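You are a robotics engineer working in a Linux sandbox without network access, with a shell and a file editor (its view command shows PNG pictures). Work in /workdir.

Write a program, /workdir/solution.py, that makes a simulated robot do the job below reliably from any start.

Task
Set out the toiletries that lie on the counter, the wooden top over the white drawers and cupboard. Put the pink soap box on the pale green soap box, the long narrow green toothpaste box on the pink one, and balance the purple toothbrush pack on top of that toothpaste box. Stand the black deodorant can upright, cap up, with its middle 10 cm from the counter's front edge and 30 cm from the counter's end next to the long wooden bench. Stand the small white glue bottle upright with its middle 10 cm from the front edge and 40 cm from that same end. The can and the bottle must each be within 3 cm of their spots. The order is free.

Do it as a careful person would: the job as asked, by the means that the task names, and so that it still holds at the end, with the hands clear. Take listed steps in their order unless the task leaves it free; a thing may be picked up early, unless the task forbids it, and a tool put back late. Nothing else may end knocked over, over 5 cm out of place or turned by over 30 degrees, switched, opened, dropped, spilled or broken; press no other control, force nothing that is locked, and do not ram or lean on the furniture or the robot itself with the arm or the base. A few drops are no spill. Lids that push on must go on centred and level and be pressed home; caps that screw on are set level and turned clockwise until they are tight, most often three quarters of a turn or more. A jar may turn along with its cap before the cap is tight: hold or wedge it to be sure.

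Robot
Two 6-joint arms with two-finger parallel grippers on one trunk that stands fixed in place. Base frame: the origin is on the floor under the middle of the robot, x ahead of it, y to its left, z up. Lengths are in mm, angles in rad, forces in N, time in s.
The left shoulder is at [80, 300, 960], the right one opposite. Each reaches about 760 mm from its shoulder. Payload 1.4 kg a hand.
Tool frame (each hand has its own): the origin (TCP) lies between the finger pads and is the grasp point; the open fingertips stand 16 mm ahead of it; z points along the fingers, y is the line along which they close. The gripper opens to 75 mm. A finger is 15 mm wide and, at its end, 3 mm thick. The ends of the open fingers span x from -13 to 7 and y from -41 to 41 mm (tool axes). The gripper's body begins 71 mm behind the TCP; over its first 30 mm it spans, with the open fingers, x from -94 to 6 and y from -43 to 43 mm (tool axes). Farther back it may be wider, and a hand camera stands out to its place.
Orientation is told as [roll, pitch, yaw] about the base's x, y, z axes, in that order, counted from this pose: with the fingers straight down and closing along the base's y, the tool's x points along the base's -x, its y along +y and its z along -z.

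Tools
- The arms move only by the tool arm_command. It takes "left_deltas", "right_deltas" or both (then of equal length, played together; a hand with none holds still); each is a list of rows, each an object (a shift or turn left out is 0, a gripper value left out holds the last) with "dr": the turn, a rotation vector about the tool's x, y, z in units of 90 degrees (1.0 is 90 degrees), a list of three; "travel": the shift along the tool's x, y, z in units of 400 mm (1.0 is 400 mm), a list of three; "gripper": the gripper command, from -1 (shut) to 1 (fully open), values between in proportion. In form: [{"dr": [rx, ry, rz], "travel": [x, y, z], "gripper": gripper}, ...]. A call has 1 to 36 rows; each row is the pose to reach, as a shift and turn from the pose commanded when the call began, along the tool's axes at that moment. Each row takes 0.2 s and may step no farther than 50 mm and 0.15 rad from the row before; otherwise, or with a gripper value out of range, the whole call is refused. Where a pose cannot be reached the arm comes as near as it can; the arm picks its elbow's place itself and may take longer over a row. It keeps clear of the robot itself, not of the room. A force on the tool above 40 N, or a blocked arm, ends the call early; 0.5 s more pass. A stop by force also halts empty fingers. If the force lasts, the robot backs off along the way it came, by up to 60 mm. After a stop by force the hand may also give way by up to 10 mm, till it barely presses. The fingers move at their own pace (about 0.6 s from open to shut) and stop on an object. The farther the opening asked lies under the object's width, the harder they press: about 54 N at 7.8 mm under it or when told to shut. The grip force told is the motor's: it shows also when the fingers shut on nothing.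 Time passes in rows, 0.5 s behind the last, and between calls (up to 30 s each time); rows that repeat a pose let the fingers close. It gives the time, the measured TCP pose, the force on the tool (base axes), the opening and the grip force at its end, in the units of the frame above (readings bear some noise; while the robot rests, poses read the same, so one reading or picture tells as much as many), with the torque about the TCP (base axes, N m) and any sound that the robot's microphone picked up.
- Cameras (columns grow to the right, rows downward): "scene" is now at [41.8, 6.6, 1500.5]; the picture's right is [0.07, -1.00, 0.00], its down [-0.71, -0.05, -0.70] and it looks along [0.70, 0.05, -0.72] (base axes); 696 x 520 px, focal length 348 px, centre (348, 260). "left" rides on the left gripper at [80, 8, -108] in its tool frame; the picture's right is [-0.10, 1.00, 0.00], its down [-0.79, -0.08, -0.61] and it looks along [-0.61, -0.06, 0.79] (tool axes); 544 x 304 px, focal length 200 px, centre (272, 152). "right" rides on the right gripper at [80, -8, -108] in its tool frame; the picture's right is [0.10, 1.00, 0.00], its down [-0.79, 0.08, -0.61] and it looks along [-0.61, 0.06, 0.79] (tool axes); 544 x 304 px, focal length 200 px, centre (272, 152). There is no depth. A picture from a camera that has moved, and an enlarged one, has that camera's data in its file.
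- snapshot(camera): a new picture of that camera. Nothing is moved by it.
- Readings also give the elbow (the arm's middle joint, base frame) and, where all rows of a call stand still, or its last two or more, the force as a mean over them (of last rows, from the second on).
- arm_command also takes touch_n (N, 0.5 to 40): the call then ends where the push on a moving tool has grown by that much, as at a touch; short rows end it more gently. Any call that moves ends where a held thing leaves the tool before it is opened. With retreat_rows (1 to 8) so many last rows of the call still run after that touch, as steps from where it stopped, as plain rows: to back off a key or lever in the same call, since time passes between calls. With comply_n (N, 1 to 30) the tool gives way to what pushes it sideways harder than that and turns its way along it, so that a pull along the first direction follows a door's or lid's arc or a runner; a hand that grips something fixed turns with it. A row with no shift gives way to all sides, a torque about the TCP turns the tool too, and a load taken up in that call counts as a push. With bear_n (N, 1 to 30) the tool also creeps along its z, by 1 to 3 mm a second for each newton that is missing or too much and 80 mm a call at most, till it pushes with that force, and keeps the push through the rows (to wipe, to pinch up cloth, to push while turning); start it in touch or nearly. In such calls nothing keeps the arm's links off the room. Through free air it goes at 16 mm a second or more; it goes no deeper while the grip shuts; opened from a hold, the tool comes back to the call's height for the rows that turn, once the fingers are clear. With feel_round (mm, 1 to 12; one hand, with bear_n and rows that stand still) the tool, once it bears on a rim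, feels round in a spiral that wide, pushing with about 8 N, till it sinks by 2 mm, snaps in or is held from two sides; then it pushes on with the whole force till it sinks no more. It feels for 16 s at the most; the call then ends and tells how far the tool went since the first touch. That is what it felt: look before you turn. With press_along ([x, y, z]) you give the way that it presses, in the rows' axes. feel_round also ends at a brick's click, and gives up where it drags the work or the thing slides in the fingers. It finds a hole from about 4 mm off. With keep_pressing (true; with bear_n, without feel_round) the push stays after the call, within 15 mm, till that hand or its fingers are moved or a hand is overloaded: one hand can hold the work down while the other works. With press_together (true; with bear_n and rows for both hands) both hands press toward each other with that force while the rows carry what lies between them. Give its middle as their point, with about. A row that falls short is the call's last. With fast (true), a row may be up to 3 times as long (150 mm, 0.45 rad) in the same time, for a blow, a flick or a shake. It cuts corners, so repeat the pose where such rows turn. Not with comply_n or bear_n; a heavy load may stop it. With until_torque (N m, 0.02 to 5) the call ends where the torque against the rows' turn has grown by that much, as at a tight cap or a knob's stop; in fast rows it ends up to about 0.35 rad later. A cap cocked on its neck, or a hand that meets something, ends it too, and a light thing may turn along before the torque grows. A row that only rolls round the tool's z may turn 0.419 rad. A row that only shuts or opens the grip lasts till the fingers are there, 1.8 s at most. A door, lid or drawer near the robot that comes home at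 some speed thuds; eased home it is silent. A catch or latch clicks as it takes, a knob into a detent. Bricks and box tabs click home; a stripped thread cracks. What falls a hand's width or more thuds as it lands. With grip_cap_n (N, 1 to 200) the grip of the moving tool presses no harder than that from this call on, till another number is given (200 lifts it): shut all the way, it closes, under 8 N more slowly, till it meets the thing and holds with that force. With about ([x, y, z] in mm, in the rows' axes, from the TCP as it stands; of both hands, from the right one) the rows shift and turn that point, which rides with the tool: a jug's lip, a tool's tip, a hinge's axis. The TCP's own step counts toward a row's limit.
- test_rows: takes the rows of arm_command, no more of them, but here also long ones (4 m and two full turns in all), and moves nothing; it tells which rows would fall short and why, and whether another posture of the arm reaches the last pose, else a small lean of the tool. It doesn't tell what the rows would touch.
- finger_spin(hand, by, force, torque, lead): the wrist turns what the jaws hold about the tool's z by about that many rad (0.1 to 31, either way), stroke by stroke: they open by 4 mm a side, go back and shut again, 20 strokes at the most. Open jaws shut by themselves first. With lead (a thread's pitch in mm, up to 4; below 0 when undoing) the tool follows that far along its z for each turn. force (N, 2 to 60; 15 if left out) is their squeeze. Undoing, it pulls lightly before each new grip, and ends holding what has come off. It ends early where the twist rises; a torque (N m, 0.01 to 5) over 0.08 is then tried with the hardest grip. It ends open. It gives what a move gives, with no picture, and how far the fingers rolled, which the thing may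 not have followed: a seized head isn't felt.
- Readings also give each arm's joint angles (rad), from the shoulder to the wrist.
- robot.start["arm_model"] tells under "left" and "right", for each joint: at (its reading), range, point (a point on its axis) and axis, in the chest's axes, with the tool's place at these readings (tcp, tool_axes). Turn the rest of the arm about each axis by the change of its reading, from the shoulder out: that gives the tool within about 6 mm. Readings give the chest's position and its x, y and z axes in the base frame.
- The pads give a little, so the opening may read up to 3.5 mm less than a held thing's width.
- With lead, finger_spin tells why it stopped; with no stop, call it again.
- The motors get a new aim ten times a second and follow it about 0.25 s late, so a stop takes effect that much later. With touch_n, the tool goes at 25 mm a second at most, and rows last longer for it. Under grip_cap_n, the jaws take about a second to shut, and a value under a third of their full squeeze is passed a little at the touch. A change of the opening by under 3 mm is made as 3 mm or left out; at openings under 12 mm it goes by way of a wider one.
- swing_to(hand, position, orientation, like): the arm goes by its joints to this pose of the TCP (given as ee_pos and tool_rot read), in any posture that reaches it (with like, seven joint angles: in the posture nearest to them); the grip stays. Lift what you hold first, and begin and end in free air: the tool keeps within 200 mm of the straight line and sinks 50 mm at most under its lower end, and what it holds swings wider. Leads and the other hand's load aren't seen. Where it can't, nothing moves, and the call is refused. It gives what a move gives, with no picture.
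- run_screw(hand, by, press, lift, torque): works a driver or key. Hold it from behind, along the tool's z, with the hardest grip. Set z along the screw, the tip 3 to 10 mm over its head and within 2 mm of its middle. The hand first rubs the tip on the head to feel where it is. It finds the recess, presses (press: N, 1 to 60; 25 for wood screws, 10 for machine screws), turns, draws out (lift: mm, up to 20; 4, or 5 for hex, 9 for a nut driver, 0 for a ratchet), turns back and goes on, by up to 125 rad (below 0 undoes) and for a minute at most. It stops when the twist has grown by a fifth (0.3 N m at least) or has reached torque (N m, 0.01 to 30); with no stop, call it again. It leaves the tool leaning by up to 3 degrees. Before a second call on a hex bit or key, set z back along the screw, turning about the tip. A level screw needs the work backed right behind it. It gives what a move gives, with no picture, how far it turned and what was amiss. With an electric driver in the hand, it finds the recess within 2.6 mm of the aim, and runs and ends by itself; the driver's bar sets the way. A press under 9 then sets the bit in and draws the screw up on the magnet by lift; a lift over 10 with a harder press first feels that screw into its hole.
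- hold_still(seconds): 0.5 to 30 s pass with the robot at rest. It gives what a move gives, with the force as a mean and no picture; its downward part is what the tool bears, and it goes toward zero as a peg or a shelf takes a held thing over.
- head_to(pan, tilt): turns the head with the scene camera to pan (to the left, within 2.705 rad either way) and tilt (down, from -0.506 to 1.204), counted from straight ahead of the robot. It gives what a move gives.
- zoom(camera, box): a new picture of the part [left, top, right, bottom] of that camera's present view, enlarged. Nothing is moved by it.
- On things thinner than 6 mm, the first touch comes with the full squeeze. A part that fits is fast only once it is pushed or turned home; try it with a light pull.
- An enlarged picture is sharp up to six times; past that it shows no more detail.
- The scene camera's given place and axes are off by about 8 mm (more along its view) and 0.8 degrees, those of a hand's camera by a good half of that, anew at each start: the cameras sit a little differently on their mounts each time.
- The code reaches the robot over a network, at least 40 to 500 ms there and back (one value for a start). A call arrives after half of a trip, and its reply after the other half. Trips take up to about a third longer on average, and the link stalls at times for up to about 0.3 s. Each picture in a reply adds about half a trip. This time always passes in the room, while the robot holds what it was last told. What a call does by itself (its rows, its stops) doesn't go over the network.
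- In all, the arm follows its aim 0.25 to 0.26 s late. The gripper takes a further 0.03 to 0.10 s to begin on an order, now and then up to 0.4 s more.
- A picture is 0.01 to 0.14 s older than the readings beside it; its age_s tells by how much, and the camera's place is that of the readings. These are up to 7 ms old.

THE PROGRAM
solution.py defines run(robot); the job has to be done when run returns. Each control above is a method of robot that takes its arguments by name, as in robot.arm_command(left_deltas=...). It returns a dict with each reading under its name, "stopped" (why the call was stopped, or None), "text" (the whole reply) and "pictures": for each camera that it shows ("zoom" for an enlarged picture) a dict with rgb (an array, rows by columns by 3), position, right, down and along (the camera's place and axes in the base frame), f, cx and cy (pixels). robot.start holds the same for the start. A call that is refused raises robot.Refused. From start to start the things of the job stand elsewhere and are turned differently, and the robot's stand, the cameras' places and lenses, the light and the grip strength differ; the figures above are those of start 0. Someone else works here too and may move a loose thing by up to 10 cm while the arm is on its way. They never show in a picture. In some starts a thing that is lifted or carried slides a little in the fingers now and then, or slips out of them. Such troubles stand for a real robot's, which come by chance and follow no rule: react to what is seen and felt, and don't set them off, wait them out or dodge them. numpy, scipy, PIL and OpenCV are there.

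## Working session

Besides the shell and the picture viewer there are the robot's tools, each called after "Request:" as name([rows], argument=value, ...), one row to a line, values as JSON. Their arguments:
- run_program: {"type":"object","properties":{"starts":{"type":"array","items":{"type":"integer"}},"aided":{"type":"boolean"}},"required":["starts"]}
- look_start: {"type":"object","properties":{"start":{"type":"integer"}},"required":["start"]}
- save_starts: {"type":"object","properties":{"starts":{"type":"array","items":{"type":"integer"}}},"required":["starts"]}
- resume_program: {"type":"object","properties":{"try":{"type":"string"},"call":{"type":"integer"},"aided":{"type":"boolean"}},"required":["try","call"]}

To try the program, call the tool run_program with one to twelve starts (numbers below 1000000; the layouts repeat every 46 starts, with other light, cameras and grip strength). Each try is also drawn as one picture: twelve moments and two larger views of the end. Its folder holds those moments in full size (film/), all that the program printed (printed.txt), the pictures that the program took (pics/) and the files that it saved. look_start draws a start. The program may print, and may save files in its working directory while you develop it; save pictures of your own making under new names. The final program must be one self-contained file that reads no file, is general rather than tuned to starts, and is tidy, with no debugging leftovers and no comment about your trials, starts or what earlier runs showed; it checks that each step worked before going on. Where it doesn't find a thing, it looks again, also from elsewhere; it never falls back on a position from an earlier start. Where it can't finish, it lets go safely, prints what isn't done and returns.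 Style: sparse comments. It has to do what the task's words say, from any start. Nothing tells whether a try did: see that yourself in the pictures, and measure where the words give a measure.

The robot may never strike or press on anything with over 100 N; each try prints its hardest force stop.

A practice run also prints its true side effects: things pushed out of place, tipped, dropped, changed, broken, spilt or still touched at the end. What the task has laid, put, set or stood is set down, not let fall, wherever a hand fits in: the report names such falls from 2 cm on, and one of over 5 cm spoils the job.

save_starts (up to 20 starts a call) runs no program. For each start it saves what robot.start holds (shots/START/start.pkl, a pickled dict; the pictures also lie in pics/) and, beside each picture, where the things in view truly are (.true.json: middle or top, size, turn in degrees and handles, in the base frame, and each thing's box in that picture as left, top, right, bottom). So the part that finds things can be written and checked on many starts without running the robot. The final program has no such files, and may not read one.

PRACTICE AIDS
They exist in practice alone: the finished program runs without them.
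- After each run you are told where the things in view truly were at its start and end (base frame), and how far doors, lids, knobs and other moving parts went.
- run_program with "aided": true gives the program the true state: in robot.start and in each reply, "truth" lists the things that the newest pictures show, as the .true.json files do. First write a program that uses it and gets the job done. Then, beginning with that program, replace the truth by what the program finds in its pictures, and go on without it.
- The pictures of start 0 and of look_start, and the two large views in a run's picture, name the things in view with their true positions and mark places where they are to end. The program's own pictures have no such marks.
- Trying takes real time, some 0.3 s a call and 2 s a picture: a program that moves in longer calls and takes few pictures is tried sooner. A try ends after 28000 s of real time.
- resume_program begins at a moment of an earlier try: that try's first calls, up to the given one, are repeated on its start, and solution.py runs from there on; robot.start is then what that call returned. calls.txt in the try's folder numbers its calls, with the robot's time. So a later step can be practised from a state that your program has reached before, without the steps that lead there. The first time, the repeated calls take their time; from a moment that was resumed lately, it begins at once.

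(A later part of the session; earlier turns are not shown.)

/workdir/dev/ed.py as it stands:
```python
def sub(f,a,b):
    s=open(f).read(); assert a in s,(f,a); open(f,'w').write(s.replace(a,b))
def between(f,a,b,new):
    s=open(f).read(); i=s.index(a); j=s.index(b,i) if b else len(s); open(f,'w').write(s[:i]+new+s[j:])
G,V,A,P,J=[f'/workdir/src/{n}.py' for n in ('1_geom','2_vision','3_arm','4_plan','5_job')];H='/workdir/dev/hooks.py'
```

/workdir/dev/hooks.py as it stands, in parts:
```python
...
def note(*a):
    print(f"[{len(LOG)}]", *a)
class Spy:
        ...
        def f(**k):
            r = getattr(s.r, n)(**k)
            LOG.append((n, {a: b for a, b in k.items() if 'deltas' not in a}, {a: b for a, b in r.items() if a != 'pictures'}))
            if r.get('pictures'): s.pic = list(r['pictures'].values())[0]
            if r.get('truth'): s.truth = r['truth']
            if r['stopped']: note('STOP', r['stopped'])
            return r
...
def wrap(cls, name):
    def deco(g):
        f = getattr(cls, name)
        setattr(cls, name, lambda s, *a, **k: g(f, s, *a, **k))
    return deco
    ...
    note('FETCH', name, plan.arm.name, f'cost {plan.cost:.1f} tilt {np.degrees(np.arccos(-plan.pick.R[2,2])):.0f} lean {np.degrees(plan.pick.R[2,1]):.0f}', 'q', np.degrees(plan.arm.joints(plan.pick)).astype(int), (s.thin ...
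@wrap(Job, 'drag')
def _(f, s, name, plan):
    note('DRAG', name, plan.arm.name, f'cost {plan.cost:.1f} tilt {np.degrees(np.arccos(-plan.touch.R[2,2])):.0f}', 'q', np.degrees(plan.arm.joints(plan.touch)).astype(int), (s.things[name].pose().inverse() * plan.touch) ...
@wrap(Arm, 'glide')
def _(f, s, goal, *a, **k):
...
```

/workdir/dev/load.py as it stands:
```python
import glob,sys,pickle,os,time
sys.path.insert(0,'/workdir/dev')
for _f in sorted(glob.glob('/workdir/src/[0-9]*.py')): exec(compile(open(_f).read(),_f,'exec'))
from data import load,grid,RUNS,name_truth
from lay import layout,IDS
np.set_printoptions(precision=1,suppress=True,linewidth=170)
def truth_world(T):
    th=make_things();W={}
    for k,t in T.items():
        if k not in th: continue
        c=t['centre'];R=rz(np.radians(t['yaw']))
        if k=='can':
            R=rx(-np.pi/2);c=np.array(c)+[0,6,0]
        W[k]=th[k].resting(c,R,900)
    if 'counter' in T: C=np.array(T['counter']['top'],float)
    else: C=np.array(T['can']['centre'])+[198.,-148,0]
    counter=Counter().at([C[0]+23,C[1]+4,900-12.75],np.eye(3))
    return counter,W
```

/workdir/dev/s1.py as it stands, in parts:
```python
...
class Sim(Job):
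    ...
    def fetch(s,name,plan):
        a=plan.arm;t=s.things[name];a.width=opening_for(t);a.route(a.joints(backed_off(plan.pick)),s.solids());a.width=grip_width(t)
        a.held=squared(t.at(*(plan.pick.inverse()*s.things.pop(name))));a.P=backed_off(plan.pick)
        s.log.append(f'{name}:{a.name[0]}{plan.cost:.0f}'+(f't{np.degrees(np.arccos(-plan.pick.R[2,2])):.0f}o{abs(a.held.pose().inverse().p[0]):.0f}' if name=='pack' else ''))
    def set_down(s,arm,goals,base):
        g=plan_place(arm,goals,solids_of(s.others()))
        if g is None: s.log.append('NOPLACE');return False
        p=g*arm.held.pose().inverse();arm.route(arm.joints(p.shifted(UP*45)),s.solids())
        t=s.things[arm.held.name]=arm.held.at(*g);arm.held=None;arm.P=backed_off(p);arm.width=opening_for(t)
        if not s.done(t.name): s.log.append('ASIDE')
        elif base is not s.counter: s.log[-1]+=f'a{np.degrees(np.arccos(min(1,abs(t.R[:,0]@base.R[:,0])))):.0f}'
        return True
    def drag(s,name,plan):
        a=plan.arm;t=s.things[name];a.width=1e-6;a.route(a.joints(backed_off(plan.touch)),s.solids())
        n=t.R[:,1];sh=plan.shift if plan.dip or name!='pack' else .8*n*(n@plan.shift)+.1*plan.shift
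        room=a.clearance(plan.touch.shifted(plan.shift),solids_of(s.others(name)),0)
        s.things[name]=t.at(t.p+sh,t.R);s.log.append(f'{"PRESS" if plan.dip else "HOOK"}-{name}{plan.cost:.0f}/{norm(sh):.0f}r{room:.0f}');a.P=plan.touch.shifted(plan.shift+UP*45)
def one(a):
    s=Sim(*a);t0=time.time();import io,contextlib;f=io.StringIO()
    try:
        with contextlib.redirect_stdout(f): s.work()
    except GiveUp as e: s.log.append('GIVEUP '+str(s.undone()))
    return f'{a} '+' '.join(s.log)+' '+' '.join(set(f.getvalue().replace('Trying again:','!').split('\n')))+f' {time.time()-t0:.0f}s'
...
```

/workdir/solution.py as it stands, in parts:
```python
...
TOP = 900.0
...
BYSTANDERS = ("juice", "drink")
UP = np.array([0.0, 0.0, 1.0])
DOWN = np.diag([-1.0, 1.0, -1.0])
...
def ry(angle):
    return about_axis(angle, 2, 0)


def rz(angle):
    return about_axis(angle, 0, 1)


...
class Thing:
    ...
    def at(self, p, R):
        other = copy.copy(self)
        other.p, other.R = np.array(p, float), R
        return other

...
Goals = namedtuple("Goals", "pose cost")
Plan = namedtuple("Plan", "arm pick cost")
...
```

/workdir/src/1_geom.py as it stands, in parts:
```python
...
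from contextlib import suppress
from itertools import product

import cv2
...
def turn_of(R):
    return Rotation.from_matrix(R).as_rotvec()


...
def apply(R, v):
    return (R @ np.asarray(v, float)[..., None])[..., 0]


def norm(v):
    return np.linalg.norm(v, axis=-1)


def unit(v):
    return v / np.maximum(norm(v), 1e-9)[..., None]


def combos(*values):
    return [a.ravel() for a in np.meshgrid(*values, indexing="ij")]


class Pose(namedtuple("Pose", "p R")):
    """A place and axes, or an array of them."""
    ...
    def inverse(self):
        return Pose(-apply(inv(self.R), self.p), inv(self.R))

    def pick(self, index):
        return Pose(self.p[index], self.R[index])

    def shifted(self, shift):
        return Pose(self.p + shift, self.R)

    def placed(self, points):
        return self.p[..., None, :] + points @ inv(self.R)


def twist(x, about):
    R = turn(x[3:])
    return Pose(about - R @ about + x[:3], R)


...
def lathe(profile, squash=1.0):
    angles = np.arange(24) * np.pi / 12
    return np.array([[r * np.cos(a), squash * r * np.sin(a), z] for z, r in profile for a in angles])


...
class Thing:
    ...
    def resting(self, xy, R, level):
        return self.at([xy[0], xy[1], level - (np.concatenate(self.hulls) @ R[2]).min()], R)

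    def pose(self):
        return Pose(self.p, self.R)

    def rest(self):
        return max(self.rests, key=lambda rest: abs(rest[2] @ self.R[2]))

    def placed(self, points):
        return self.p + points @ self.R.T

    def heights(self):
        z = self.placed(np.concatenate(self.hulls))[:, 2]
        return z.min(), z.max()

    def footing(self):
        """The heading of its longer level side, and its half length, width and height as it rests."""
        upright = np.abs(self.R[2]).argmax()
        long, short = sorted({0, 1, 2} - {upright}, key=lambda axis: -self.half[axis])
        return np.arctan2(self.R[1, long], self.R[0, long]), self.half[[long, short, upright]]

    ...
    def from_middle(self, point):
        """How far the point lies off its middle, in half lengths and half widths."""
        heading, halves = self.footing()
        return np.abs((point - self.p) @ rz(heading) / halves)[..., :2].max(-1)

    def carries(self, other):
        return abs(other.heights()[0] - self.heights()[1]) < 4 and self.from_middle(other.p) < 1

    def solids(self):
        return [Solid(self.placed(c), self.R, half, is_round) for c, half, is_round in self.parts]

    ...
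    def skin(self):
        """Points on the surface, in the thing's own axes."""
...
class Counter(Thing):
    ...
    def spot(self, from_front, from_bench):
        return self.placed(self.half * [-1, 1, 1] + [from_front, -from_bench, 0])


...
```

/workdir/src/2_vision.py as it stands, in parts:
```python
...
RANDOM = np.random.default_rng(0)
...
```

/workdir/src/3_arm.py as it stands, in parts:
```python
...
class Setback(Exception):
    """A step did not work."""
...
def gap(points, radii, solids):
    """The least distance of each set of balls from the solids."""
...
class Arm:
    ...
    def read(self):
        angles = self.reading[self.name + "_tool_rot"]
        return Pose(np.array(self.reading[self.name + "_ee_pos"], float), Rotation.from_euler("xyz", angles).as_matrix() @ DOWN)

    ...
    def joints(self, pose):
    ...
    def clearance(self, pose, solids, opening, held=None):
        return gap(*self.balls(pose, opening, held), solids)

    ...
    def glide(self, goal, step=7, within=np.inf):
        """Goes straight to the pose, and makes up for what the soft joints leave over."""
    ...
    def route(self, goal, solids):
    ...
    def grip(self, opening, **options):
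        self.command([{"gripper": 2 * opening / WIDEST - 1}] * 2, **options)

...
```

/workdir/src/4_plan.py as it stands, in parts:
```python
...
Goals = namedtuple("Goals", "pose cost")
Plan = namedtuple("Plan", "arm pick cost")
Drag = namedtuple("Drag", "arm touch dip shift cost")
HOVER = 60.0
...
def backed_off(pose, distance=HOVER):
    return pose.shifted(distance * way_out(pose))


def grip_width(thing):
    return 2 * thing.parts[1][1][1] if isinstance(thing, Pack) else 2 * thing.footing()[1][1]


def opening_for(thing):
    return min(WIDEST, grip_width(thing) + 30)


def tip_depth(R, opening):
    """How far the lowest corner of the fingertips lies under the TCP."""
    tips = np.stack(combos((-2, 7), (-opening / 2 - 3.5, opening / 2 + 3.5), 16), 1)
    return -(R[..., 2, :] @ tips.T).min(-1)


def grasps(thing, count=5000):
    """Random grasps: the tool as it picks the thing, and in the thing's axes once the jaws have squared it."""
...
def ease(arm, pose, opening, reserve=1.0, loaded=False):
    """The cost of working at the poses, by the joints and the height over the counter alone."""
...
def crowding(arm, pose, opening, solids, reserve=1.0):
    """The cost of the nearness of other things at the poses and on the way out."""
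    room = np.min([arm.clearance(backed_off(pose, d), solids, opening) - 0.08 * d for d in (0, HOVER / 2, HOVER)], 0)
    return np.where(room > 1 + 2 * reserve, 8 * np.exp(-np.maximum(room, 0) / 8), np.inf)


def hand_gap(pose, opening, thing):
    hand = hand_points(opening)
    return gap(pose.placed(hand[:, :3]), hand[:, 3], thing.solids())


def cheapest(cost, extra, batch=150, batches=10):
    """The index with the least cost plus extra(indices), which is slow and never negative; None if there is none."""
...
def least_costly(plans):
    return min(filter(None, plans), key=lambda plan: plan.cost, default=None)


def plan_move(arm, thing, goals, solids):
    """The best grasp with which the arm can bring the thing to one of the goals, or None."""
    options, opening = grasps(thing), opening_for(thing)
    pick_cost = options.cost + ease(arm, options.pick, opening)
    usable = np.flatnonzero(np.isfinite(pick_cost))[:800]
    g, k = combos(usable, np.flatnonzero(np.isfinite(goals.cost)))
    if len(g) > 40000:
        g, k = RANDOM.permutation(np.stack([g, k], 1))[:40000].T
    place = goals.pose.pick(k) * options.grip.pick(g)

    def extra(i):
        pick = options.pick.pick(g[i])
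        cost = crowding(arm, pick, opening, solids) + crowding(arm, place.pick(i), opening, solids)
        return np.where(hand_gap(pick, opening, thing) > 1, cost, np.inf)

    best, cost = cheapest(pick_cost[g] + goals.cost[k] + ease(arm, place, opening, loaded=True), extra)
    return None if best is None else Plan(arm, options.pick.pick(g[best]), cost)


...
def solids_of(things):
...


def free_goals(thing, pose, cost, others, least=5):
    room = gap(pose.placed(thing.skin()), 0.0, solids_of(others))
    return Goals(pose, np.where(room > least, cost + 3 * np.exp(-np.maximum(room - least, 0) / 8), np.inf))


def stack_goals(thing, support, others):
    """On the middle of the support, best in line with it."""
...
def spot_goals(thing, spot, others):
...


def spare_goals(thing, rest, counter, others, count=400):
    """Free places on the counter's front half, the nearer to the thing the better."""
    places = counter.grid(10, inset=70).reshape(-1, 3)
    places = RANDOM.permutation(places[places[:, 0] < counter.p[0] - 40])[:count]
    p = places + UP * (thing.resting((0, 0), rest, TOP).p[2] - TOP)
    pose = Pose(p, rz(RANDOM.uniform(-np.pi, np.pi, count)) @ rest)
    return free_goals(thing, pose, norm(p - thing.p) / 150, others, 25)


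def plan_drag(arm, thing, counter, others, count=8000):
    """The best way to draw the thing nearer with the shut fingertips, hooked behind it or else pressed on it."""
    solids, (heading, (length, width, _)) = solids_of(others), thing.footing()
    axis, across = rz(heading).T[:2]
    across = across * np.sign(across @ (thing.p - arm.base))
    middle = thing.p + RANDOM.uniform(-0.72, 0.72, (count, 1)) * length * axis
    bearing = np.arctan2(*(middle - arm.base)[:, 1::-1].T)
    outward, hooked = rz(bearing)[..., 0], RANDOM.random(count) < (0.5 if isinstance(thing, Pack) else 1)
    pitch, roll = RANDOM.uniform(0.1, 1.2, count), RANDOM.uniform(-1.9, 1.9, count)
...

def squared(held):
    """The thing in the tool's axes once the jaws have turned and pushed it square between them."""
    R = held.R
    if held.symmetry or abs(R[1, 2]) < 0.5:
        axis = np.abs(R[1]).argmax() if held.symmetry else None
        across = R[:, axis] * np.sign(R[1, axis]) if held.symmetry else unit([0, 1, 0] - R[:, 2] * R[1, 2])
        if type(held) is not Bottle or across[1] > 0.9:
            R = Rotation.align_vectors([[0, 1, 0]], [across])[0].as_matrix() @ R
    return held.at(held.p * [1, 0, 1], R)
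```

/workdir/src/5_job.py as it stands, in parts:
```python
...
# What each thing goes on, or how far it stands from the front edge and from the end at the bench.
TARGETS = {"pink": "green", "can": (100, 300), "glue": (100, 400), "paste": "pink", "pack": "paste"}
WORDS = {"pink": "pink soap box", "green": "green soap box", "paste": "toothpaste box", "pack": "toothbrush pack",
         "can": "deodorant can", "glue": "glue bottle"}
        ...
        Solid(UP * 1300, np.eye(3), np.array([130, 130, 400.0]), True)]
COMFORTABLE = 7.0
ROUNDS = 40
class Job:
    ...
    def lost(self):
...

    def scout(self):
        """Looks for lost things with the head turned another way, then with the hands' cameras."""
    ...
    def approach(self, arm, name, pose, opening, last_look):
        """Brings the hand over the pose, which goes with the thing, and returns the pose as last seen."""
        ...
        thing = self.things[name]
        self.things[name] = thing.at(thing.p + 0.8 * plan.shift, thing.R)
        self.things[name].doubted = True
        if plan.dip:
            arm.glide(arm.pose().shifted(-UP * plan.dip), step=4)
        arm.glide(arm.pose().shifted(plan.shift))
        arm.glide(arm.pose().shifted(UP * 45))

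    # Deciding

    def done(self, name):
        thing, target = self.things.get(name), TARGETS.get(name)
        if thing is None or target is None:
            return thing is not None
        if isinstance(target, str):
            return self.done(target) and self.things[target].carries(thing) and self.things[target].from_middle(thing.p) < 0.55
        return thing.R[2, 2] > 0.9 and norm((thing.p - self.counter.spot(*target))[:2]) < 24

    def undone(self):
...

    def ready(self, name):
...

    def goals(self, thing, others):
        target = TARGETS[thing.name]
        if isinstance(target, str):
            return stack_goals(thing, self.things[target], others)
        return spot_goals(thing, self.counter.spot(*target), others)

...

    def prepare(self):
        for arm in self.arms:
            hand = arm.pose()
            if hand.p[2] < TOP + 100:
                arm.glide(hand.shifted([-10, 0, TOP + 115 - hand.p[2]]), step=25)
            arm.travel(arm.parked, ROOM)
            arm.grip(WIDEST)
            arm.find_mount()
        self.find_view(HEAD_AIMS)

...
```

```bash
cd /workdir && python - <<'E'
exec(open('/workdir/dev/ed.py').read())
between(P,'def plan_drag(','def squared(','''def plan_shoves(arm, thing, counter, others, count=5000):
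    """The best way to slide the thing over the counter with the shut fingertips, for each side and distance.

    The fingertips go down behind it; on the flat pack they may press on its top instead.
    """
    solids, (heading, (length, width, height)) = solids_of(others), thing.footing()
    sides = [(side, False) for side in range(4)] + [(side, True) for side in range(4) if isinstance(thing, Pack)]
    for side, pressed in sides:
        normal, tangent = rz(heading + side * np.pi / 2).T[:2]
        extent, span = (grip_width(thing) / 2 + 3, length) if side % 2 else (length, width)
        along = RANDOM.uniform(-0.72, 0.72, count) * (length if pressed else span)
        middle = thing.p + along[:, None] * (rz(heading)[:, 0] if pressed else tangent)
        bearing = np.arctan2(*(middle - arm.base)[:, 1::-1].T)
        pitch, roll = RANDOM.uniform(0, 1.2, count), RANDOM.uniform(-1.9, 1.9, count)
        R = rz(bearing + RANDOM.normal(0, 0.25, count)) @ ry(-pitch) @ DOWN @ rz(roll)
        sink = 0 if pressed else 1.25 * height
        lead = 4 + sink * np.maximum(R[:, :, 2] @ normal / -R[:, 2, 2] + RANDOM.uniform(0, 0.8, count), 0)
        touch = Pose(middle + normal * (2 if pressed else (extent + lead)[:, None]) - apply(R, [2.5, 0, 16]), R)
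        touch.p[:, 2] = thing.heights()[1] - sink + tip_depth(R, 0)
        cost = ease(arm, touch, 0, 0.7) + 2 * pitch ** 2 + 2 * (along / (length if pressed else span)) ** 2 + 3 * pressed
        ok = np.isfinite(cost)
        cost[ok] += np.where(hand_gap(touch.pick(ok), 0, thing) > -1, 0, np.inf)
        for distance in (45, 80, 120, 160):
            shift, stroke = -distance * normal, -(distance + (0 if pressed else 8)) * normal
            way = gap(thing.placed(thing.skin()) + np.linspace(0, 1, 9)[:, None, None] * shift, 0.0, solids)
            if way.min() < min(10, way[0] - 1) or counter.from_middle(thing.p + shift) > 0.85:
                break

            def extra(i):
                room = np.min([arm.clearance(touch.pick(i).shifted(t * stroke), solids, 0) for t in np.linspace(0, 1, 6)], 0)
                return np.where(room > 10, crowding(arm, touch.pick(i), 0, solids) + 8 * np.exp(-np.abs(room) / 15), np.inf)

            best, least = cheapest(cost + ease(arm, touch.shifted(stroke), 0, 0.7) / 2, extra, batch=60)
            if best is not None:
                yield Shove(arm, touch.pick(best), 9 * pressed, stroke, thing.at(thing.p + shift, thing.R), least)


''')
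sub(P,'Drag = namedtuple("Drag", "arm touch dip shift cost")','Shove = namedtuple("Shove", "arm touch dip stroke outcome cost")')
sub(P,'"arm pick cost"','"arm pick goal cost"')
sub(P,'Plan(arm, options.pick.pick(g[best]), cost)','Plan(arm, options.pick.pick(g[best]), goals.pose.pick(k[best]), cost)')
sub(P,'''    return free_goals(thing, pose, norm(p - thing.p) / 150, others, 25)''','''    room = gap(pose.placed(thing.skin()), 0.0, solids_of(others))
    return Goals(pose, np.where(room > 25, norm(p - thing.p) / 200 + (60 - room) / 12, np.inf))''')
between(J,'    def drag(','    # Deciding','''    def shove(self, plan):
        arm, name = plan.arm, plan.outcome.name
        arm.glide(self.approach(arm, name, plan.touch, 0, 28), within=3)
        self.things[name], plan.outcome.doubted = plan.outcome, True
        if plan.dip:
            arm.glide(arm.pose().shifted(-UP * plan.dip), step=4)
        arm.glide(arm.pose().shifted(plan.stroke))
        arm.glide(arm.pose().shifted(UP * 45 - 6 * unit(plan.stroke)))

''')
between(J,'    def goals(self','    def prepare(','''    def imagine(self, *things, without=None):
        other = copy.copy(self)
        other.things = {thing.name: thing for thing in [*self.others(without), *things]}
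        return other

    def when_due(self, name):
        """The scene as it will be once what goes under the thing has been stacked."""
        if self.ready(name):
            return self
        scene = self.when_due(TARGETS[name])
        under = scene.things[TARGETS[name]]
        plan = scene.best_move(under)
        return scene.imagine(under.at(*(plan.goal if plan else scene.goals(under).pose.pick(0))))

    def goals(self, thing):
        target, others = TARGETS[thing.name], self.others(thing.name)
        if isinstance(target, str):
            return stack_goals(thing, self.things[target], others)
        return spot_goals(thing, self.counter.spot(*target), others)

    def spares(self, thing, rest):
        """Places that keep clear of the other things and of the spots."""
        reserved = [self.models[name].resting(self.counter.spot(*target), np.eye(3), TOP)
                    for name, target in TARGETS.items() if not isinstance(target, str) and name != thing.name]
        return spare_goals(thing, rest, self.counter, self.others(thing.name) + reserved)

    def best_move(self, thing, goals=None):
        others = self.others(thing.name)
        if any(map(thing.carries, others)):
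            return None
        goals = goals or self.goals(thing)
        plans = [plan_move(arm, thing, goals, solids_of(others)) for arm in self.arms]
        return min(filter(None, plans), key=lambda plan: plan.cost, default=None)

    def effort(self, thing):
        plan = self.best_move(thing)
        return plan.cost if plan else np.inf

    def best_restage(self, thing, later):
        """The best move to a spare place from which the thing can go on in the later scene."""
        goals = self.spares(thing, thing.rest())
        if not self.best_move(thing, goals):
            return None
        cost = np.full(len(goals.cost), np.inf)
        for i in np.argsort(goals.cost)[:min(40, np.isfinite(goals.cost).sum())]:
            cost[i] = goals.cost[i] + later.effort(thing.at(*goals.pose.pick(i)))
        return self.best_move(thing, Goals(goals.pose, cost))

    def best_shove(self, thing, later):
        """The shove after which the thing can best go on, or which at least brings it nearer."""
        others = self.others(thing.name)
        if thing.footing()[1].argmax() or not self.counter.carries(thing) or any(map(thing.carries, others)):
            return None
        shoves = []
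        for shove in [shove for arm in self.arms for shove in plan_shoves(arm, thing, self.counter, others)]:
            effort = later.effort(shove.outcome)
            if effort == np.inf:
                gain = np.subtract(*[min(norm(at.p - arm.base) for arm in self.arms) for at in (thing, shove.outcome)])
                effort = 40 - gain / 10 if gain > 30 else np.inf
            shoves.append(shove._replace(cost=shove.cost + effort))
        return min((shove for shove in shoves if shove.cost < np.inf), key=lambda shove: shove.cost, default=None)

    # Acting

    def deliver(self, arm):
        thing = arm.held.at(*(arm.pose() * arm.held))
        self.tries["deliver"] += 1
        if not (self.ready(thing.name) and self.tries["deliver"] <= 3
                and self.set_down(arm, self.goals(thing), self.things.get(TARGETS[thing.name], self.counter))):
            self.set_aside(arm)

    def set_aside(self, arm):
        thing = arm.held.at(*(arm.pose() * arm.held))
        if not any(self.set_down(arm, self.spares(thing, rest), self.counter) for rest in [thing.rest(), *thing.rests]):
            raise Setback(f"there is no place for the {WORDS[thing.name]}")

    def bring(self, name):
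        plan = self.best_move(self.things[name])
        if plan:
            self.tries["deliver"] = 0
            self.fetch(name, plan)
            self.deliver(plan.arm)
        return bool(plan)

    def restage(self, name, plan):
        self.tries["deliver"] = 3
        self.fetch(name, plan)
        near = spot_goals(self.things.get(name, plan.arm.held).at(*plan.goal), plan.goal.p, self.others())
        if not self.set_down(plan.arm, Goals(Pose(plan.goal.p[None], plan.goal.R[None]), np.zeros(1)), self.counter):
            self.set_aside(plan.arm)

    def make_handy(self, name):
        """Moves a thing that will be hard to bring from where it lies; False if it needn't or can't be moved."""
        thing, later = self.things[name], self.when_due(name)
        effort = later.effort(thing)
        if effort < HARD or self.tries["moved", name] >= (6 if effort == np.inf else 1):
            return False
        plan = min(filter(None, [self.best_restage(thing, later), self.best_shove(thing, later)]),
                   key=lambda plan: plan.cost, default=None)
        if plan is None or plan.cost > 1.5 * effort:
            return effort == np.inf and self.clear_way(name)
        self.tries["moved", name] += 1
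        self.shove(plan) if isinstance(plan, Shove) else self.restage(name, plan)
        return True

    def clear_way(self, name):
        """Sets aside one of the job's things that keeps this one from being moved."""
        thing = self.things[name]
        for other in sorted(self.others(name, "green", *BYSTANDERS), key=lambda other: norm(other.p - thing.p)):
            if self.tries["cleared", other.name] >= 2 or (self.done(other.name) and not self.tries["idle"]):
                continue
            scene = self.imagine(without=other.name)
            later = self.when_due(name)
            later = later if other.name in self.under(name) else later.imagine(without=other.name)
            if later.effort(thing) < np.inf or scene.best_restage(thing, later) or scene.best_shove(thing, later):
                plan = self.best_move(other, self.spares(other, other.rest()))
                if plan:
                    self.tries["cleared", other.name] += 1
                    self.restage(other.name, plan)
                    return True
        return False

    def under(self, name):
        target = TARGETS.get(name)
        return [target, *self.under(target)] if isinstance(target, str) else []

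    def advance(self):
        """Takes the next step; False if there is none."""
        for arm in self.arms:
            if arm.held:
                self.deliver(arm)
                return True
        if self.lost() and self.tries["scout", len(self.lost())] < 2:
            self.tries["scout", len(self.lost())] += 1
            self.scout()
        loose = [name for name in self.undone() if all(part in self.things for part in [name, *self.under(name)])]
        return any(map(self.make_handy, loose)) or any(self.bring(name) for name in loose if self.ready(name))

''')
sub(J,"        near = spot_goals(self.things.get(name, plan.arm.held).at(*plan.goal), plan.goal.p, self.others())\n","")
sub(J,'COMFORTABLE = 7.0','HARD = 14.0')
between('dev/s1.py','    def drag(','def one(','''    def shove(s,plan):
        a=plan.arm;name=plan.outcome.name;t=s.things[name];a.width=1e-6;a.route(a.joints(backed_off(plan.touch)),s.solids())
        room=min(a.clearance(plan.touch.shifted(plan.stroke*k),solids_of(s.others(name)),0) for k in (0,.5,1))
        s.things[name]=plan.outcome;d=unit(plan.stroke)@t.R
        s.log.append(f'{"PRESS" if plan.dip else "SHOVE"}-{name}{plan.cost:.0f}/{norm(plan.stroke):.0f}{"L" if abs(d[0])>.5 else ""}r{room:.0f}');a.P=plan.touch.shifted(plan.stroke+UP*45)
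''')
between(H,"@wrap(Job, 'drag')","@wrap(Arm, 'glide')",'''@wrap(Job, 'shove')
def _(f, s, plan):
    name = plan.outcome.name
    note('SHOVE', name, plan.arm.name, f'dip {plan.dip} cost {plan.cost:.1f} tilt {np.degrees(np.arccos(-plan.touch.R[2,2])):.0f}', 'q', np.degrees(plan.arm.joints(plan.touch)).astype(int), (s.things[name].pose().inverse() * plan.touch).p, plan.stroke, 'to', plan.outcome.p); f(s, plan)
''')
E
export OMP_NUM_THREADS=1 OPENBLAS_NUM_THREADS=1; time python dev/s1.py '[0]' | sed 's/can:[lr][0-9]* glue:[lr][0-9]*/../'
```

```text
Still running in the background as job /tmp/bash_jobs.1000/b193fee34b34 (pid 3746).
```

```bash
cat /tmp/bash_jobs.1000/b193fee34b34/stdout | sed 's/^(\([0-9]*\), 0)/\1/'; tail -5 /tmp/bash_jobs.1000/b193fee34b34/stderr
```

```text
0 can:l7 SHOVE-pack9/88r60 pink:l5a0 glue:l2 paste:r7a22 pack:r7t47o5a0  24s
1 can:l7 SHOVE-pack38/168Lr30 SHOVE-pack26/53r19 pink:l6a0 SHOVE-pack17/128Lr28 glue:l2 paste:r10a15 pack:l13t48o48a22  49s
2 can:l7 ASIDE SHOVE-pack41/53r24 SHOVE-pack43/88Lr19 pink:r3 ASIDE pink:r3 ASIDE pink:r5a0 PRESS-pack23/160Lr26 can:l0 pack:l14t49o17 ASIDE glue:l1 paste:r5a0 pack:r8t49o31a0  143s
3 can:l12 SHOVE-pack39/88r25 PRESS-pack22/120Lr20 SHOVE-pack21/53Lr31 pack:l18t49o33 ASIDE pink:r6a8 glue:l1 paste:r6a7 pack:r7t48o14a0  62s
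4 SHOVE-can7/168r60 PRESS-pack47/45r18 PRESS-pack45/45r21 SHOVE-pack44/53r14 pink:r7a0 .. GIVEUP ['paste', 'pack']  145s
5 can:l11 ASIDE SHOVE-pack40/53r28 paste:r12 ASIDE PRESS-pack39/160Lr46 SHOVE-pack38/53r37 pink:r7a15 paste:r5 ASIDE SHOVE-pack14/88Lr34 .. paste:r6a7 SHOVE-pack15/53Lr59 PRESS-pack14/45Lr37 pack:r9t48o3a0  130s
6 can:l4 SHOVE-pack10/88Lr60 pink:l5a0 glue:l0 paste:r8a22 pack:l7t48o22a0  24s
7 can:l6 SHOVE-pack11/88r38 pink:r5a0 glue:l2 paste:r5a0 pack:r8t48o13a0  23s
8 can:l8 ASIDE SHOVE-paste12/53r20 PRESS-pack41/120Lr26 paste:r7 ASIDE SHOVE-pack9/53r60 pink:r6a0 .. paste:r7a8 pack:r8t46o10a0  60s
9 pink:l9 ASIDE can:l10 NOPLACE SHOVE-pack13/88r39 pink:r6a0 glue:l3 paste:r9a0 pack:r9t49o1a8  25s
10 can:l13 NOPLACE ASIDE SHOVE-pack13/168r30 pink:r5a0 .. paste:r5a0 pack:r9t49o40a0  19s
12 can:l10 NOPLACE ASIDE paste:r4 ASIDE paste:r3 ASIDE SHOVE-pack38/53r36 pink:r10a0 .. paste:r6a0 SHOVE-pack34/88r60 pack:r14t41o56 ASIDE pack:r6t46o0a0  125s
13 can:l6 ASIDE pink:r6a0 .. paste:r7a0 pack:r6t45o5a0  13s
14 can:l14 ASIDE pink:r5a0 .. paste:r7a0 pack:l12t47o76a0  12s
15 can:l7 SHOVE-pack11/88r46 pink:l5a0 glue:l0 paste:r8a23 pack:r8t47o14a0  28s
16 can:l15 ASIDE pink:r5a0 .. paste:r7a0 pack:r6t40o7a0  17s
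17 can:l12 NOPLACE pink:r6a0 glue:l2 paste:r6a0 pack:r12t48o53a0  13s
18 can:l12 ASIDE SHOVE-paste7/88r60 PRESS-pack16/160Lr35 pink:r5a0 .. paste:r6a0 pack:r8t49o38a0  24s
19 can:l12 NOPLACE NOPLACE ASIDE SHOVE-pack38/53r51 SHOVE-pack12/168Lr33 pink:r7a15 .. SHOVE-pack10/53r60 paste:r6a7 pack:l8t49o1a0  48s
20 can:l10 NOPLACE SHOVE-pack38/53r42 paste:r3 ASIDE SHOVE-pack13/53r54 SHOVE-pack9/128Lr54 pink:l5a0 glue:l0 paste:r5a0 pack:r8t47o14a0  45s
21 can:l14 ASIDE pink:r5a0 .. paste:r7a0 pack:r7t48o23a0  11s
22 can:l9 NOPLACE NOPLACE ASIDE SHOVE-paste11/88r30 SHOVE-pack38/88r23 paste:r9 ASIDE paste:r5 ASIDE SHOVE-pack38/53r40 pink:l8a22 .. paste:r7a0 SHOVE-pack40/53r25 SHOVE-pack14/88Lr19 pack:r15t47o54a0  154s
23 can:l8 NOPLACE ASIDE SHOVE-pack10/168r57 pink:l6a0 .. paste:r8a23 pack:r7t49o8a0  31s
24 can:l10 ASIDE SHOVE-pack39/88r22 paste:r4 ASIDE paste:r3 ASIDE PRESS-pack17/80Lr33 pink:l5a0 .. paste:r8a23 pack:r11t48o27a8  58s
25 can:l6 pink:r4a0 glue:l1 paste:r5a0 pack:r7t49o27a0  10s
26 can:l8 NOPLACE NOPLACE SHOVE-pack12/53r42 pink:r5a0 glue:l3 paste:r10a0 pack:r10t49o45a0  17s
27 can:l8 ASIDE pink:l5a0 .. paste:r7a15 pack:r7t49o8a0  15s
28 can:l7 ASIDE pink:r7a0 .. paste:r6a0 pack:r9t47o47a0  10s
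29 can:l13 NOPLACE ASIDE pink:r7a15 .. paste:r6a8 pack:r11t48o33a8  12s
31 can:l9 NOPLACE ASIDE PRESS-pack20/45Lr35 pink:r5a0 SHOVE-pack9/168r47 .. paste:r5a0 pack:r6t35o6a0  39s
32 can:l6 ASIDE SHOVE-pack35/88r60 paste:r5 ASIDE paste:r5 ASIDE SHOVE-pack37/53r56 pink:r4a0 .. paste:r7a0 SHOVE-pack39/53r39 SHOVE-pack14/128Lr11 pack:r10t42o28a0  130s
33 SHOVE-pack13/128r31 can:l9 NOPLACE NOPLACE pink:l5a0 glue:l2 paste:r8a7 pack:r9t44o16a0  26s
35 can:l8 SHOVE-pack37/88r27 paste:r3 ASIDE PRESS-pack42/80Lr35 paste:r7 ASIDE pink:l9a38 glue:l3 paste:r6a0 PRESS-pack41/160Lr59 PRESS-pack16/45r60 SHOVE-pack10/53Lr60 pack:r10t47o51a0  146s
36 can:l8 ASIDE SHOVE-pack11/128r35 pink:r5a0 .. paste:r8a0 pack:r7t49o5a0  18s
37 can:l7 PRESS-pack42/45Lr37 paste:r3 ASIDE SHOVE-pack12/53r37 pink:r4a0 glue:l2 paste:r5a0 pack:r9t46o28a0  45s
38 can:l8 pink:l8a30 glue:l3 paste:r5a0 pack:r9t50o32a0  9s
39 can:l15 NOPLACE ASIDE PRESS-pack36/120r23 pink:l3 ASIDE pink:l3 ASIDE pink:l9a45 SHOVE-pack19/168Lr20 .. paste:r7a15 pack:l14t47o56a23  101s
40 can:l7 NOPLACE ASIDE pink:r6a0 .. paste:r6a0 pack:r8t49o37a0  15s
41 can:l8 ASIDE pink:r7a15 .. paste:r6a8 pack:r7t49o17a0  13s
42 can:l9 ASIDE pink:r5a0 .. GIVEUP ['paste', 'pack']  246s
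43 can:l10 ASIDE SHOVE-paste11/53r60 PRESS-pack20/120r24 pink:l11a30 .. paste:r10a15 pack:r13t47o20a7  28s
44 can:l7 pink:r6a0 glue:l1 paste:r5a0 pack:r10t49o31a0  11s
45 can:l7 ASIDE SHOVE-paste9/168Lr31 paste:r6 ASIDE SHOVE-pack37/53r47 paste:r7 ASIDE pink:r6a0 .. paste:r7a0 SHOVE-pack16/168Lr17 pack:r13t32o57a0  103s
76 can:l9 ASIDE pink:l5a0 .. paste:r5a0 SHOVE-pack13/53Lr54 pack:r10t50o39a0  23s

real	19m17.258s
user	37m30.079s
sys	0m25.672s
```

```bash
cd /workdir && python - <<'E'
exec(open('/workdir/dev/ed.py').read())
between(P,'def plan_shoves(','def squared(','''def nearby_goals(goal):
    shifts = np.concatenate([np.zeros((1, 3)), lathe([(0, 12)])[::4]])
    i, yaw = combos(np.arange(len(shifts)), np.linspace(-0.2, 0.2, 5))
    return Goals(Pose(goal.p + shifts[i], rz(yaw) @ goal.R), norm(shifts[i]) / 6 + 10 * np.abs(yaw))


def outlook(arms, thing, goals, solids):
    """A quick estimate of the cost of a move to the goals, as a function of where the thing lies."""
    options, opening, tables = grasps(thing, 2000), opening_for(thing), []
    grips = np.flatnonzero(np.isfinite(options.cost))
    k = np.argsort(goals.cost)[:min(32, np.isfinite(goals.cost).sum())]
    for arm in arms if len(k) else []:
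        place = goals.pose.pick(k[None]) * options.grip.pick(grips[:, None])
        cost = goals.cost[k] + ease(arm, place, opening, loaded=True)
        g = np.flatnonzero(np.isfinite(cost.min(1)))[:400]
        cost = options.cost[grips[g]] + cost[g].min(1) + crowding(arm, place.pick((g, cost[g].argmin(1))), opening, solids)
        tables.append((arm, thing.pose().inverse() * options.pick.pick(grips[g]), cost))

    def effort(at):
        costs = [np.inf]
        for arm, picks, cost in tables:
            picks = at.pose() * picks
            costs.append(cheapest(cost + ease(arm, picks, opening), lambda i: crowding(arm, picks.pick(i), opening, solids), 25, 2)[1])
        return min(costs)

    return effort


def shoves(thing, counter, solids):
    """Ways to slide the thing with the shut fingertips: against a side, or pressed on the top of the flat pack."""
    heading, (length, width, _) = thing.footing()
    axis, options = rz(heading)[:, 0], []
    for side, along, distance in product(range(4), (-0.62, -0.3, 1e-3, 0.3, 0.62), (45, 80, 120, 160)):
        normal = rz(heading + side * np.pi / 2)[:, 0]
        if side % 2:
            contact = thing.p + normal * (grip_width(thing) / 2 + 3) + along * length * axis
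            pivot = thing.p - axis * 0.46 * length / along
            angle = distance / (np.cross(UP, contact - pivot) @ -normal)
            if abs(angle) < 0.9:
                options.append((contact, normal, [twist(np.append(np.zeros(3), UP * angle * t), pivot) for t in (0, 0.3, 0.6, 1)]))
        elif abs(along) < 0.1:
            options.append((thing.p + normal * length, normal, [Pose(-normal * distance * t, np.eye(3)) for t in (0, 0.3, 0.6, 1)]))
    for along, bearing, distance in product((-0.7, 0, 0.7), np.arange(12) * np.pi / 6, (60, 110, 160)):
        if isinstance(thing, Pack):
            way = rz(bearing)[:, 0] * distance
            options.append((thing.p + along * length * axis, None, [Pose(way * t, np.eye(3)) for t in (0, 0.3, 0.6, 1)]))
    for contact, normal, motions in options:
        stages = [thing.at(*(motion * thing)) for motion in motions]
        room = gap(np.array([stage.placed(thing.skin()) for stage in stages]), 0.0, solids)
        if room.min() >= min(10, room[0] - 1) and counter.from_middle(stages[-1].p) < 0.85:
            yield Shove(thing, contact, normal, motions[-1].placed(contact[None])[0] - contact, stages[-1])


def plan_shove(arms, shove, solids, count=1200):
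    """The best pose of a hand at the start of the shove, or None."""
    thing, pressed, plans = shove.thing, shove.normal is None, []
    for arm in arms:
        bearing = np.arctan2(*(shove.contact - arm.base)[1::-1]) + RANDOM.normal(0, 0.25, count)
        pitch, sink = RANDOM.uniform(0, 1.2, count), 0 if pressed else 1.25 * thing.footing()[1][2]
        R = rz(bearing) @ ry(-pitch) @ DOWN @ rz(RANDOM.uniform(-1.9, 1.9, count))
        touch, stroke = Pose(shove.contact - apply(R, [2.5, 0, 16]), R), shove.stroke
        touch.p[:, 2] = thing.heights()[1] - sink + tip_depth(R, 0)
        if not pressed:
            slope = R[:, :, 2] @ shove.normal / -R[:, 2, 2] + RANDOM.uniform(0, 0.8, count)
            touch, stroke = touch.shifted((4 + sink * np.maximum(slope, 0))[:, None] * shove.normal), stroke - 8 * shove.normal
        cost = ease(arm, touch, 0, 0.7) + ease(arm, touch.shifted(stroke), 0, 0.7) / 2 + 2 * pitch ** 2 + 3 * pressed

        def extra(i):
            way = Pose(touch.p[i] + np.linspace(0, 1, 6)[:, None, None] * stroke, R[i] + np.zeros((6, 1, 1, 1)))
            room = np.where(hand_gap(touch.pick(i), 0, thing) > -1, arm.clearance(way, solids, 0).min(0), 0)
            return np.where(room > 10, crowding(arm, touch.pick(i), 0, solids) + 8 * np.exp(-np.abs(room) / 15), np.inf)

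        best, least = cheapest(cost, extra, 25, 4)
        plans.append(None if best is None else Plan(arm, touch.pick(best), touch.pick(best).shifted(stroke), least))
    return least_costly(plans)


def search_shoves(arms, thing, counter, solids, effort):
    """The cheapest series of shoves after which the effort is finite: its whole cost, first shove and that one's plan."""
    def guess(at):
        axis = rz(at.footing()[0])[:, 0]
        reach = min(norm(at.p - arm.base) - 150 * abs(axis @ unit(at.p - arm.base)) for arm in arms)
        return 22 + max(reach - 400, 0) / 12 + (60 - gap(at.placed(at.skin()), 0.0, solids)) / 12

    def expand(at, spent, first):
        for shove in shoves(at, counter, solids):
            rest = effort(shove.outcome)
            heappush(heap, (spent + 8 + min(rest, guess(shove.outcome)), next(serial), spent, rest, shove, None, first))

    heap, serial, expanded = [], count_up(), 0
    expand(thing, 0, None)
    for _ in range(250):
        if not heap:
            break
        total, _, spent, rest, shove, plan, first = heappop(heap)
        if plan is None:
            plan = plan_shove(arms, shove, solids)
            if plan:
                heappush(heap, (total + plan.cost - 4, next(serial), spent + 4 + plan.cost, rest, shove, plan, first or (shove, plan)))
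        elif rest < np.inf:
            return (spent + rest, *first)
        elif expanded < 5:
            expanded += 1
            expand(shove.outcome, spent, first)
    return np.inf, None, None


''')
sub(P,'"arm touch dip stroke outcome cost"','"thing contact normal stroke outcome"')
sub(G,'from itertools import product\n','from heapq import heappop, heappush\nfrom itertools import count as count_up, product\n')
between(J,'    def shove(','    # Deciding','''    def shove(self, shove, plan):
        arm, name = plan.arm, shove.thing.name
        arm.glide(self.approach(arm, name, plan.pick, 0, 28), within=3)
        self.things[name], shove.outcome.doubted = shove.outcome, True
        if shove.normal is None:
            arm.glide(arm.pose().shifted(-UP * 9), step=4)
        arm.glide(arm.pose().shifted(plan.goal.p - plan.pick.p))
        arm.glide(arm.pose().shifted(UP * 45 - 6 * unit(shove.stroke)))

''')
between(J,'        plans = [plan_move(arm, thing, goals, solids_of(others)) for arm in self.arms]','    # Acting','''        return least_costly(plan_move(arm, thing, goals, solids_of(others)) for arm in self.arms)

    def outlook(self, thing, goals=None):
        return outlook(self.arms, thing, goals or self.goals(thing), solids_of(self.others(thing.name)))

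    def good_spares(self, thing, onward):
        """Spare places, rated also by the cost of going on from them."""
        goals = self.spares(thing, thing.rest())
        best = np.argsort(goals.cost)[:min(80, np.isfinite(goals.cost).sum())]
        return Goals(goals.pose.pick(best), goals.cost[best] + [onward(thing.at(*goals.pose.pick(i))) for i in best])

    def detour(self, thing, onward):
        """The cheapest way to make the thing handy: its whole cost, and its first step (a shove, or None for a move) with a plan."""
        others = self.others(thing.name)
        if any(map(thing.carries, others)):
            return np.inf, None, None
        spares = self.good_spares(thing, onward)
        plan = self.best_move(thing, spares)
        ways = [(4 + plan.cost, None, plan) if plan else (np.inf, None, None)]
        if not thing.footing()[1].argmax() and self.counter.carries(thing):
            aside = self.outlook(thing, spares)
            ways.append(search_shoves(self.arms, thing, self.counter, solids_of(others), lambda at: min(onward(at), 4 + aside(at))))
        return min(ways, key=lambda way: way[0])

''')
between(J,'    def restage(','    def under(','''    def restage(self, name, plan):
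        self.tries["deliver"] = 3
        self.fetch(name, plan)
        if not self.set_down(plan.arm, nearby_goals(plan.goal), self.counter):
            self.set_aside(plan.arm)

    def make_handy(self, name):
        """Moves a thing that will be hard to bring from where it lies; False if that needn't or can't be done now."""
        thing, later = self.things[name], self.when_due(name)
        direct = later.best_move(thing)
        if (direct and (direct.cost < HARD or self.tries["moved", name])) or self.tries["moved", name] >= 7:
            return False
        onward = later.outlook(thing)
        cost, shove, plan = self.detour(thing, onward)
        if direct and cost > 1.5 * direct.cost:
            return False
        if later is not self and cost > 25 and not self.tries["idle"] and later.detour(thing, onward)[0] < cost - 5:
            return False
        if plan is None:
            return not direct and self.clear_way(name)
        self.tries["moved", name] += 1
        self.shove(shove, plan) if shove else self.restage(name, plan)
        return True

    def clear_way(self, name):
        """Sets aside one of the job's things that keeps this one from being moved."""
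        thing = self.things[name]
        for other in sorted(self.others(name, "green", *BYSTANDERS), key=lambda other: norm(other.p - thing.p))[:3]:
            if self.tries["cleared", other.name] >= 2 or (self.done(other.name) and not self.tries["idle"]):
                continue
            spares = self.spares(other, other.rest())
            if self.known(other.name):
                spares = self.good_spares(other, self.when_due(other.name).outlook(other) if not self.done(other.name) else lambda at: 0)
            near = np.maximum(300 - norm(spares.pose.p - thing.p), 0) / 20
            plan = self.best_move(other, Goals(spares.pose, spares.cost + near))
            if plan:
                scene = self.imagine(other.at(*plan.goal))
                later = scene.when_due(name)
                if later.best_move(thing) or scene.detour(thing, later.outlook(thing))[2]:
                    self.tries["cleared", other.name] += 1
                    self.restage(other.name, plan)
                    return True
        return False

    def known(self, name):
        return all(part in self.things for part in [name, *self.under(name)])

''')
between(J,'        loose = [name for name in self.undone() if all(','    def prepare(','''        loose = [name for name in self.undone() if self.known(name)]
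        return (any(self.bring(name) for name in loose if not self.under(name)) or any(map(self.make_handy, loose))
                or any(self.bring(name) for name in loose if self.under(name) and self.ready(name)))

''')
sub(J,'''    def imagine(self, *things, without=None):
        other = copy.copy(self)
        other.things = {thing.name: thing for thing in [*self.others(without), *things]}''','''    def imagine(self, thing):
        other = copy.copy(self)
        other.things = {**self.things, thing.name: thing}''')
sub(J,'TARGETS = {"pink": "green", "can": (100, 300), "glue": (100, 400), ','TARGETS = {"can": (100, 300), "glue": (100, 400), "pink": "green", ')
sub(P,'def plan_move(','def plan_move(') 
between('dev/s1.py','    def shove(','def one(','''    def shove(s,sh,plan):
        a=plan.arm;name=sh.thing.name;t=s.things[name];a.width=1e-6;a.route(a.joints(backed_off(plan.pick)),s.solids())
        room=min(a.clearance(plan.pick.shifted(sh.stroke*k),solids_of(s.others(name)),0) for k in (0,.5,1))
        u=sh.outcome;ang=turn_of(u.R@t.R.T)[2];s.things[name]=t.at(t.p+(u.p-t.p)*s.rng.uniform(.8,1.1),rz(ang*s.rng.uniform(.75,1.2))@t.R);d=unit(sh.stroke)@t.R
        s.log.append(f'{"PRESS" if sh.normal is None else "SHOVE"}-{name}{plan.cost:.0f}/{norm(sh.stroke):.0f}{"L" if abs(d[0])>.7 else ""}/{np.degrees(abs(ang)):.0f}');a.P=plan.goal.shifted(UP*45)
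''')
between(H,"@wrap(Job, 'shove')","@wrap(Arm, 'glide')",'''@wrap(Job, 'shove')
def _(f, s, sh, plan):
    t = sh.thing
    note('SHOVE', t.name, plan.arm.name, 'PRESS' * (sh.normal is None), f'cost {plan.cost:.1f} tilt {np.degrees(np.arccos(-plan.pick.R[2,2])):.0f}', 'at', (sh.contact - t.p) @ t.R, sh.stroke @ t.R, 'from', t.p, f'{np.degrees(t.footing()[0]):.0f}', 'to', sh.outcome.p, f'{np.degrees(sh.outcome.footing()[0]):.0f}'); f(s, sh, plan)
''')
E
export OMP_NUM_THREADS=1 OPENBLAS_NUM_THREADS=1; time timeout 550 python dev/s1.py '[0]' '[1,2,3,4,8,14,19,22,32,35,42,45]' | sed 's/can:[lr][0-9]* glue:[lr][0-9]*/../; s/^(\([0-9]*\), 0)/\1/'
```

```text
1 .. SHOVE-pack3/79/29 pink:l6a0 paste:r10a15 pack:r9t49o1a0  14s
2 .. pink:r4a0 paste:r5a0 SHOVE-pack5/119/32 pack:r7t48o20a0  32s
3 .. SHOVE-pack4/79/29 pink:r6a8 paste:r6a0 pack:r14t48o44a7  14s
4 .. SHOVE-paste1/80/46 pink:r7a0 paste:r6a0 PRESS-pack6/160/0 PRESS-pack4/160L/0 pack:r6t47o6a0  29s
8 .. SHOVE-paste3/46/26 SHOVE-pack4/45/16 pink:r6a0 paste:r11a8 pack:r9t50o4a0  16s
14 .. pink:r5a0 paste:r7a0 pack:l11t49o63a0  7s
19 .. PRESS-pack4/160L/0 pink:r8a15 paste:r6a7 pack:l7t49o10a0  15s
22 .. SHOVE-paste2/80/46 pink:l8a15 paste:r5a0 PRESS-pack6/160/0 SHOVE-pack5/118/43 pack:r7t49o13a0  52s
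32 .. SHOVE-pack3/118/43 pink:r5a0 paste:r5a0 pack:r6t49o13a0  12s
35 .. SHOVE-pack3/79/29 PRESS-pack5/110L/0 pink:l9a38 paste:r5a0 pack:r9t49o52a0  17s
42 .. SHOVE-paste8/80/46 SHOVE-pack3/118/43 pink:r5a0 paste:r13a8 pack:r7t48o5a0  9s
45 .. SHOVE-paste2/160L/0 SHOVE-pack2/79/29 pink:r6a0 paste:r8a0 pack:r9t49o5a8  12s
real	2m1.350s
user	3m46.295s
sys	0m1.270s
```

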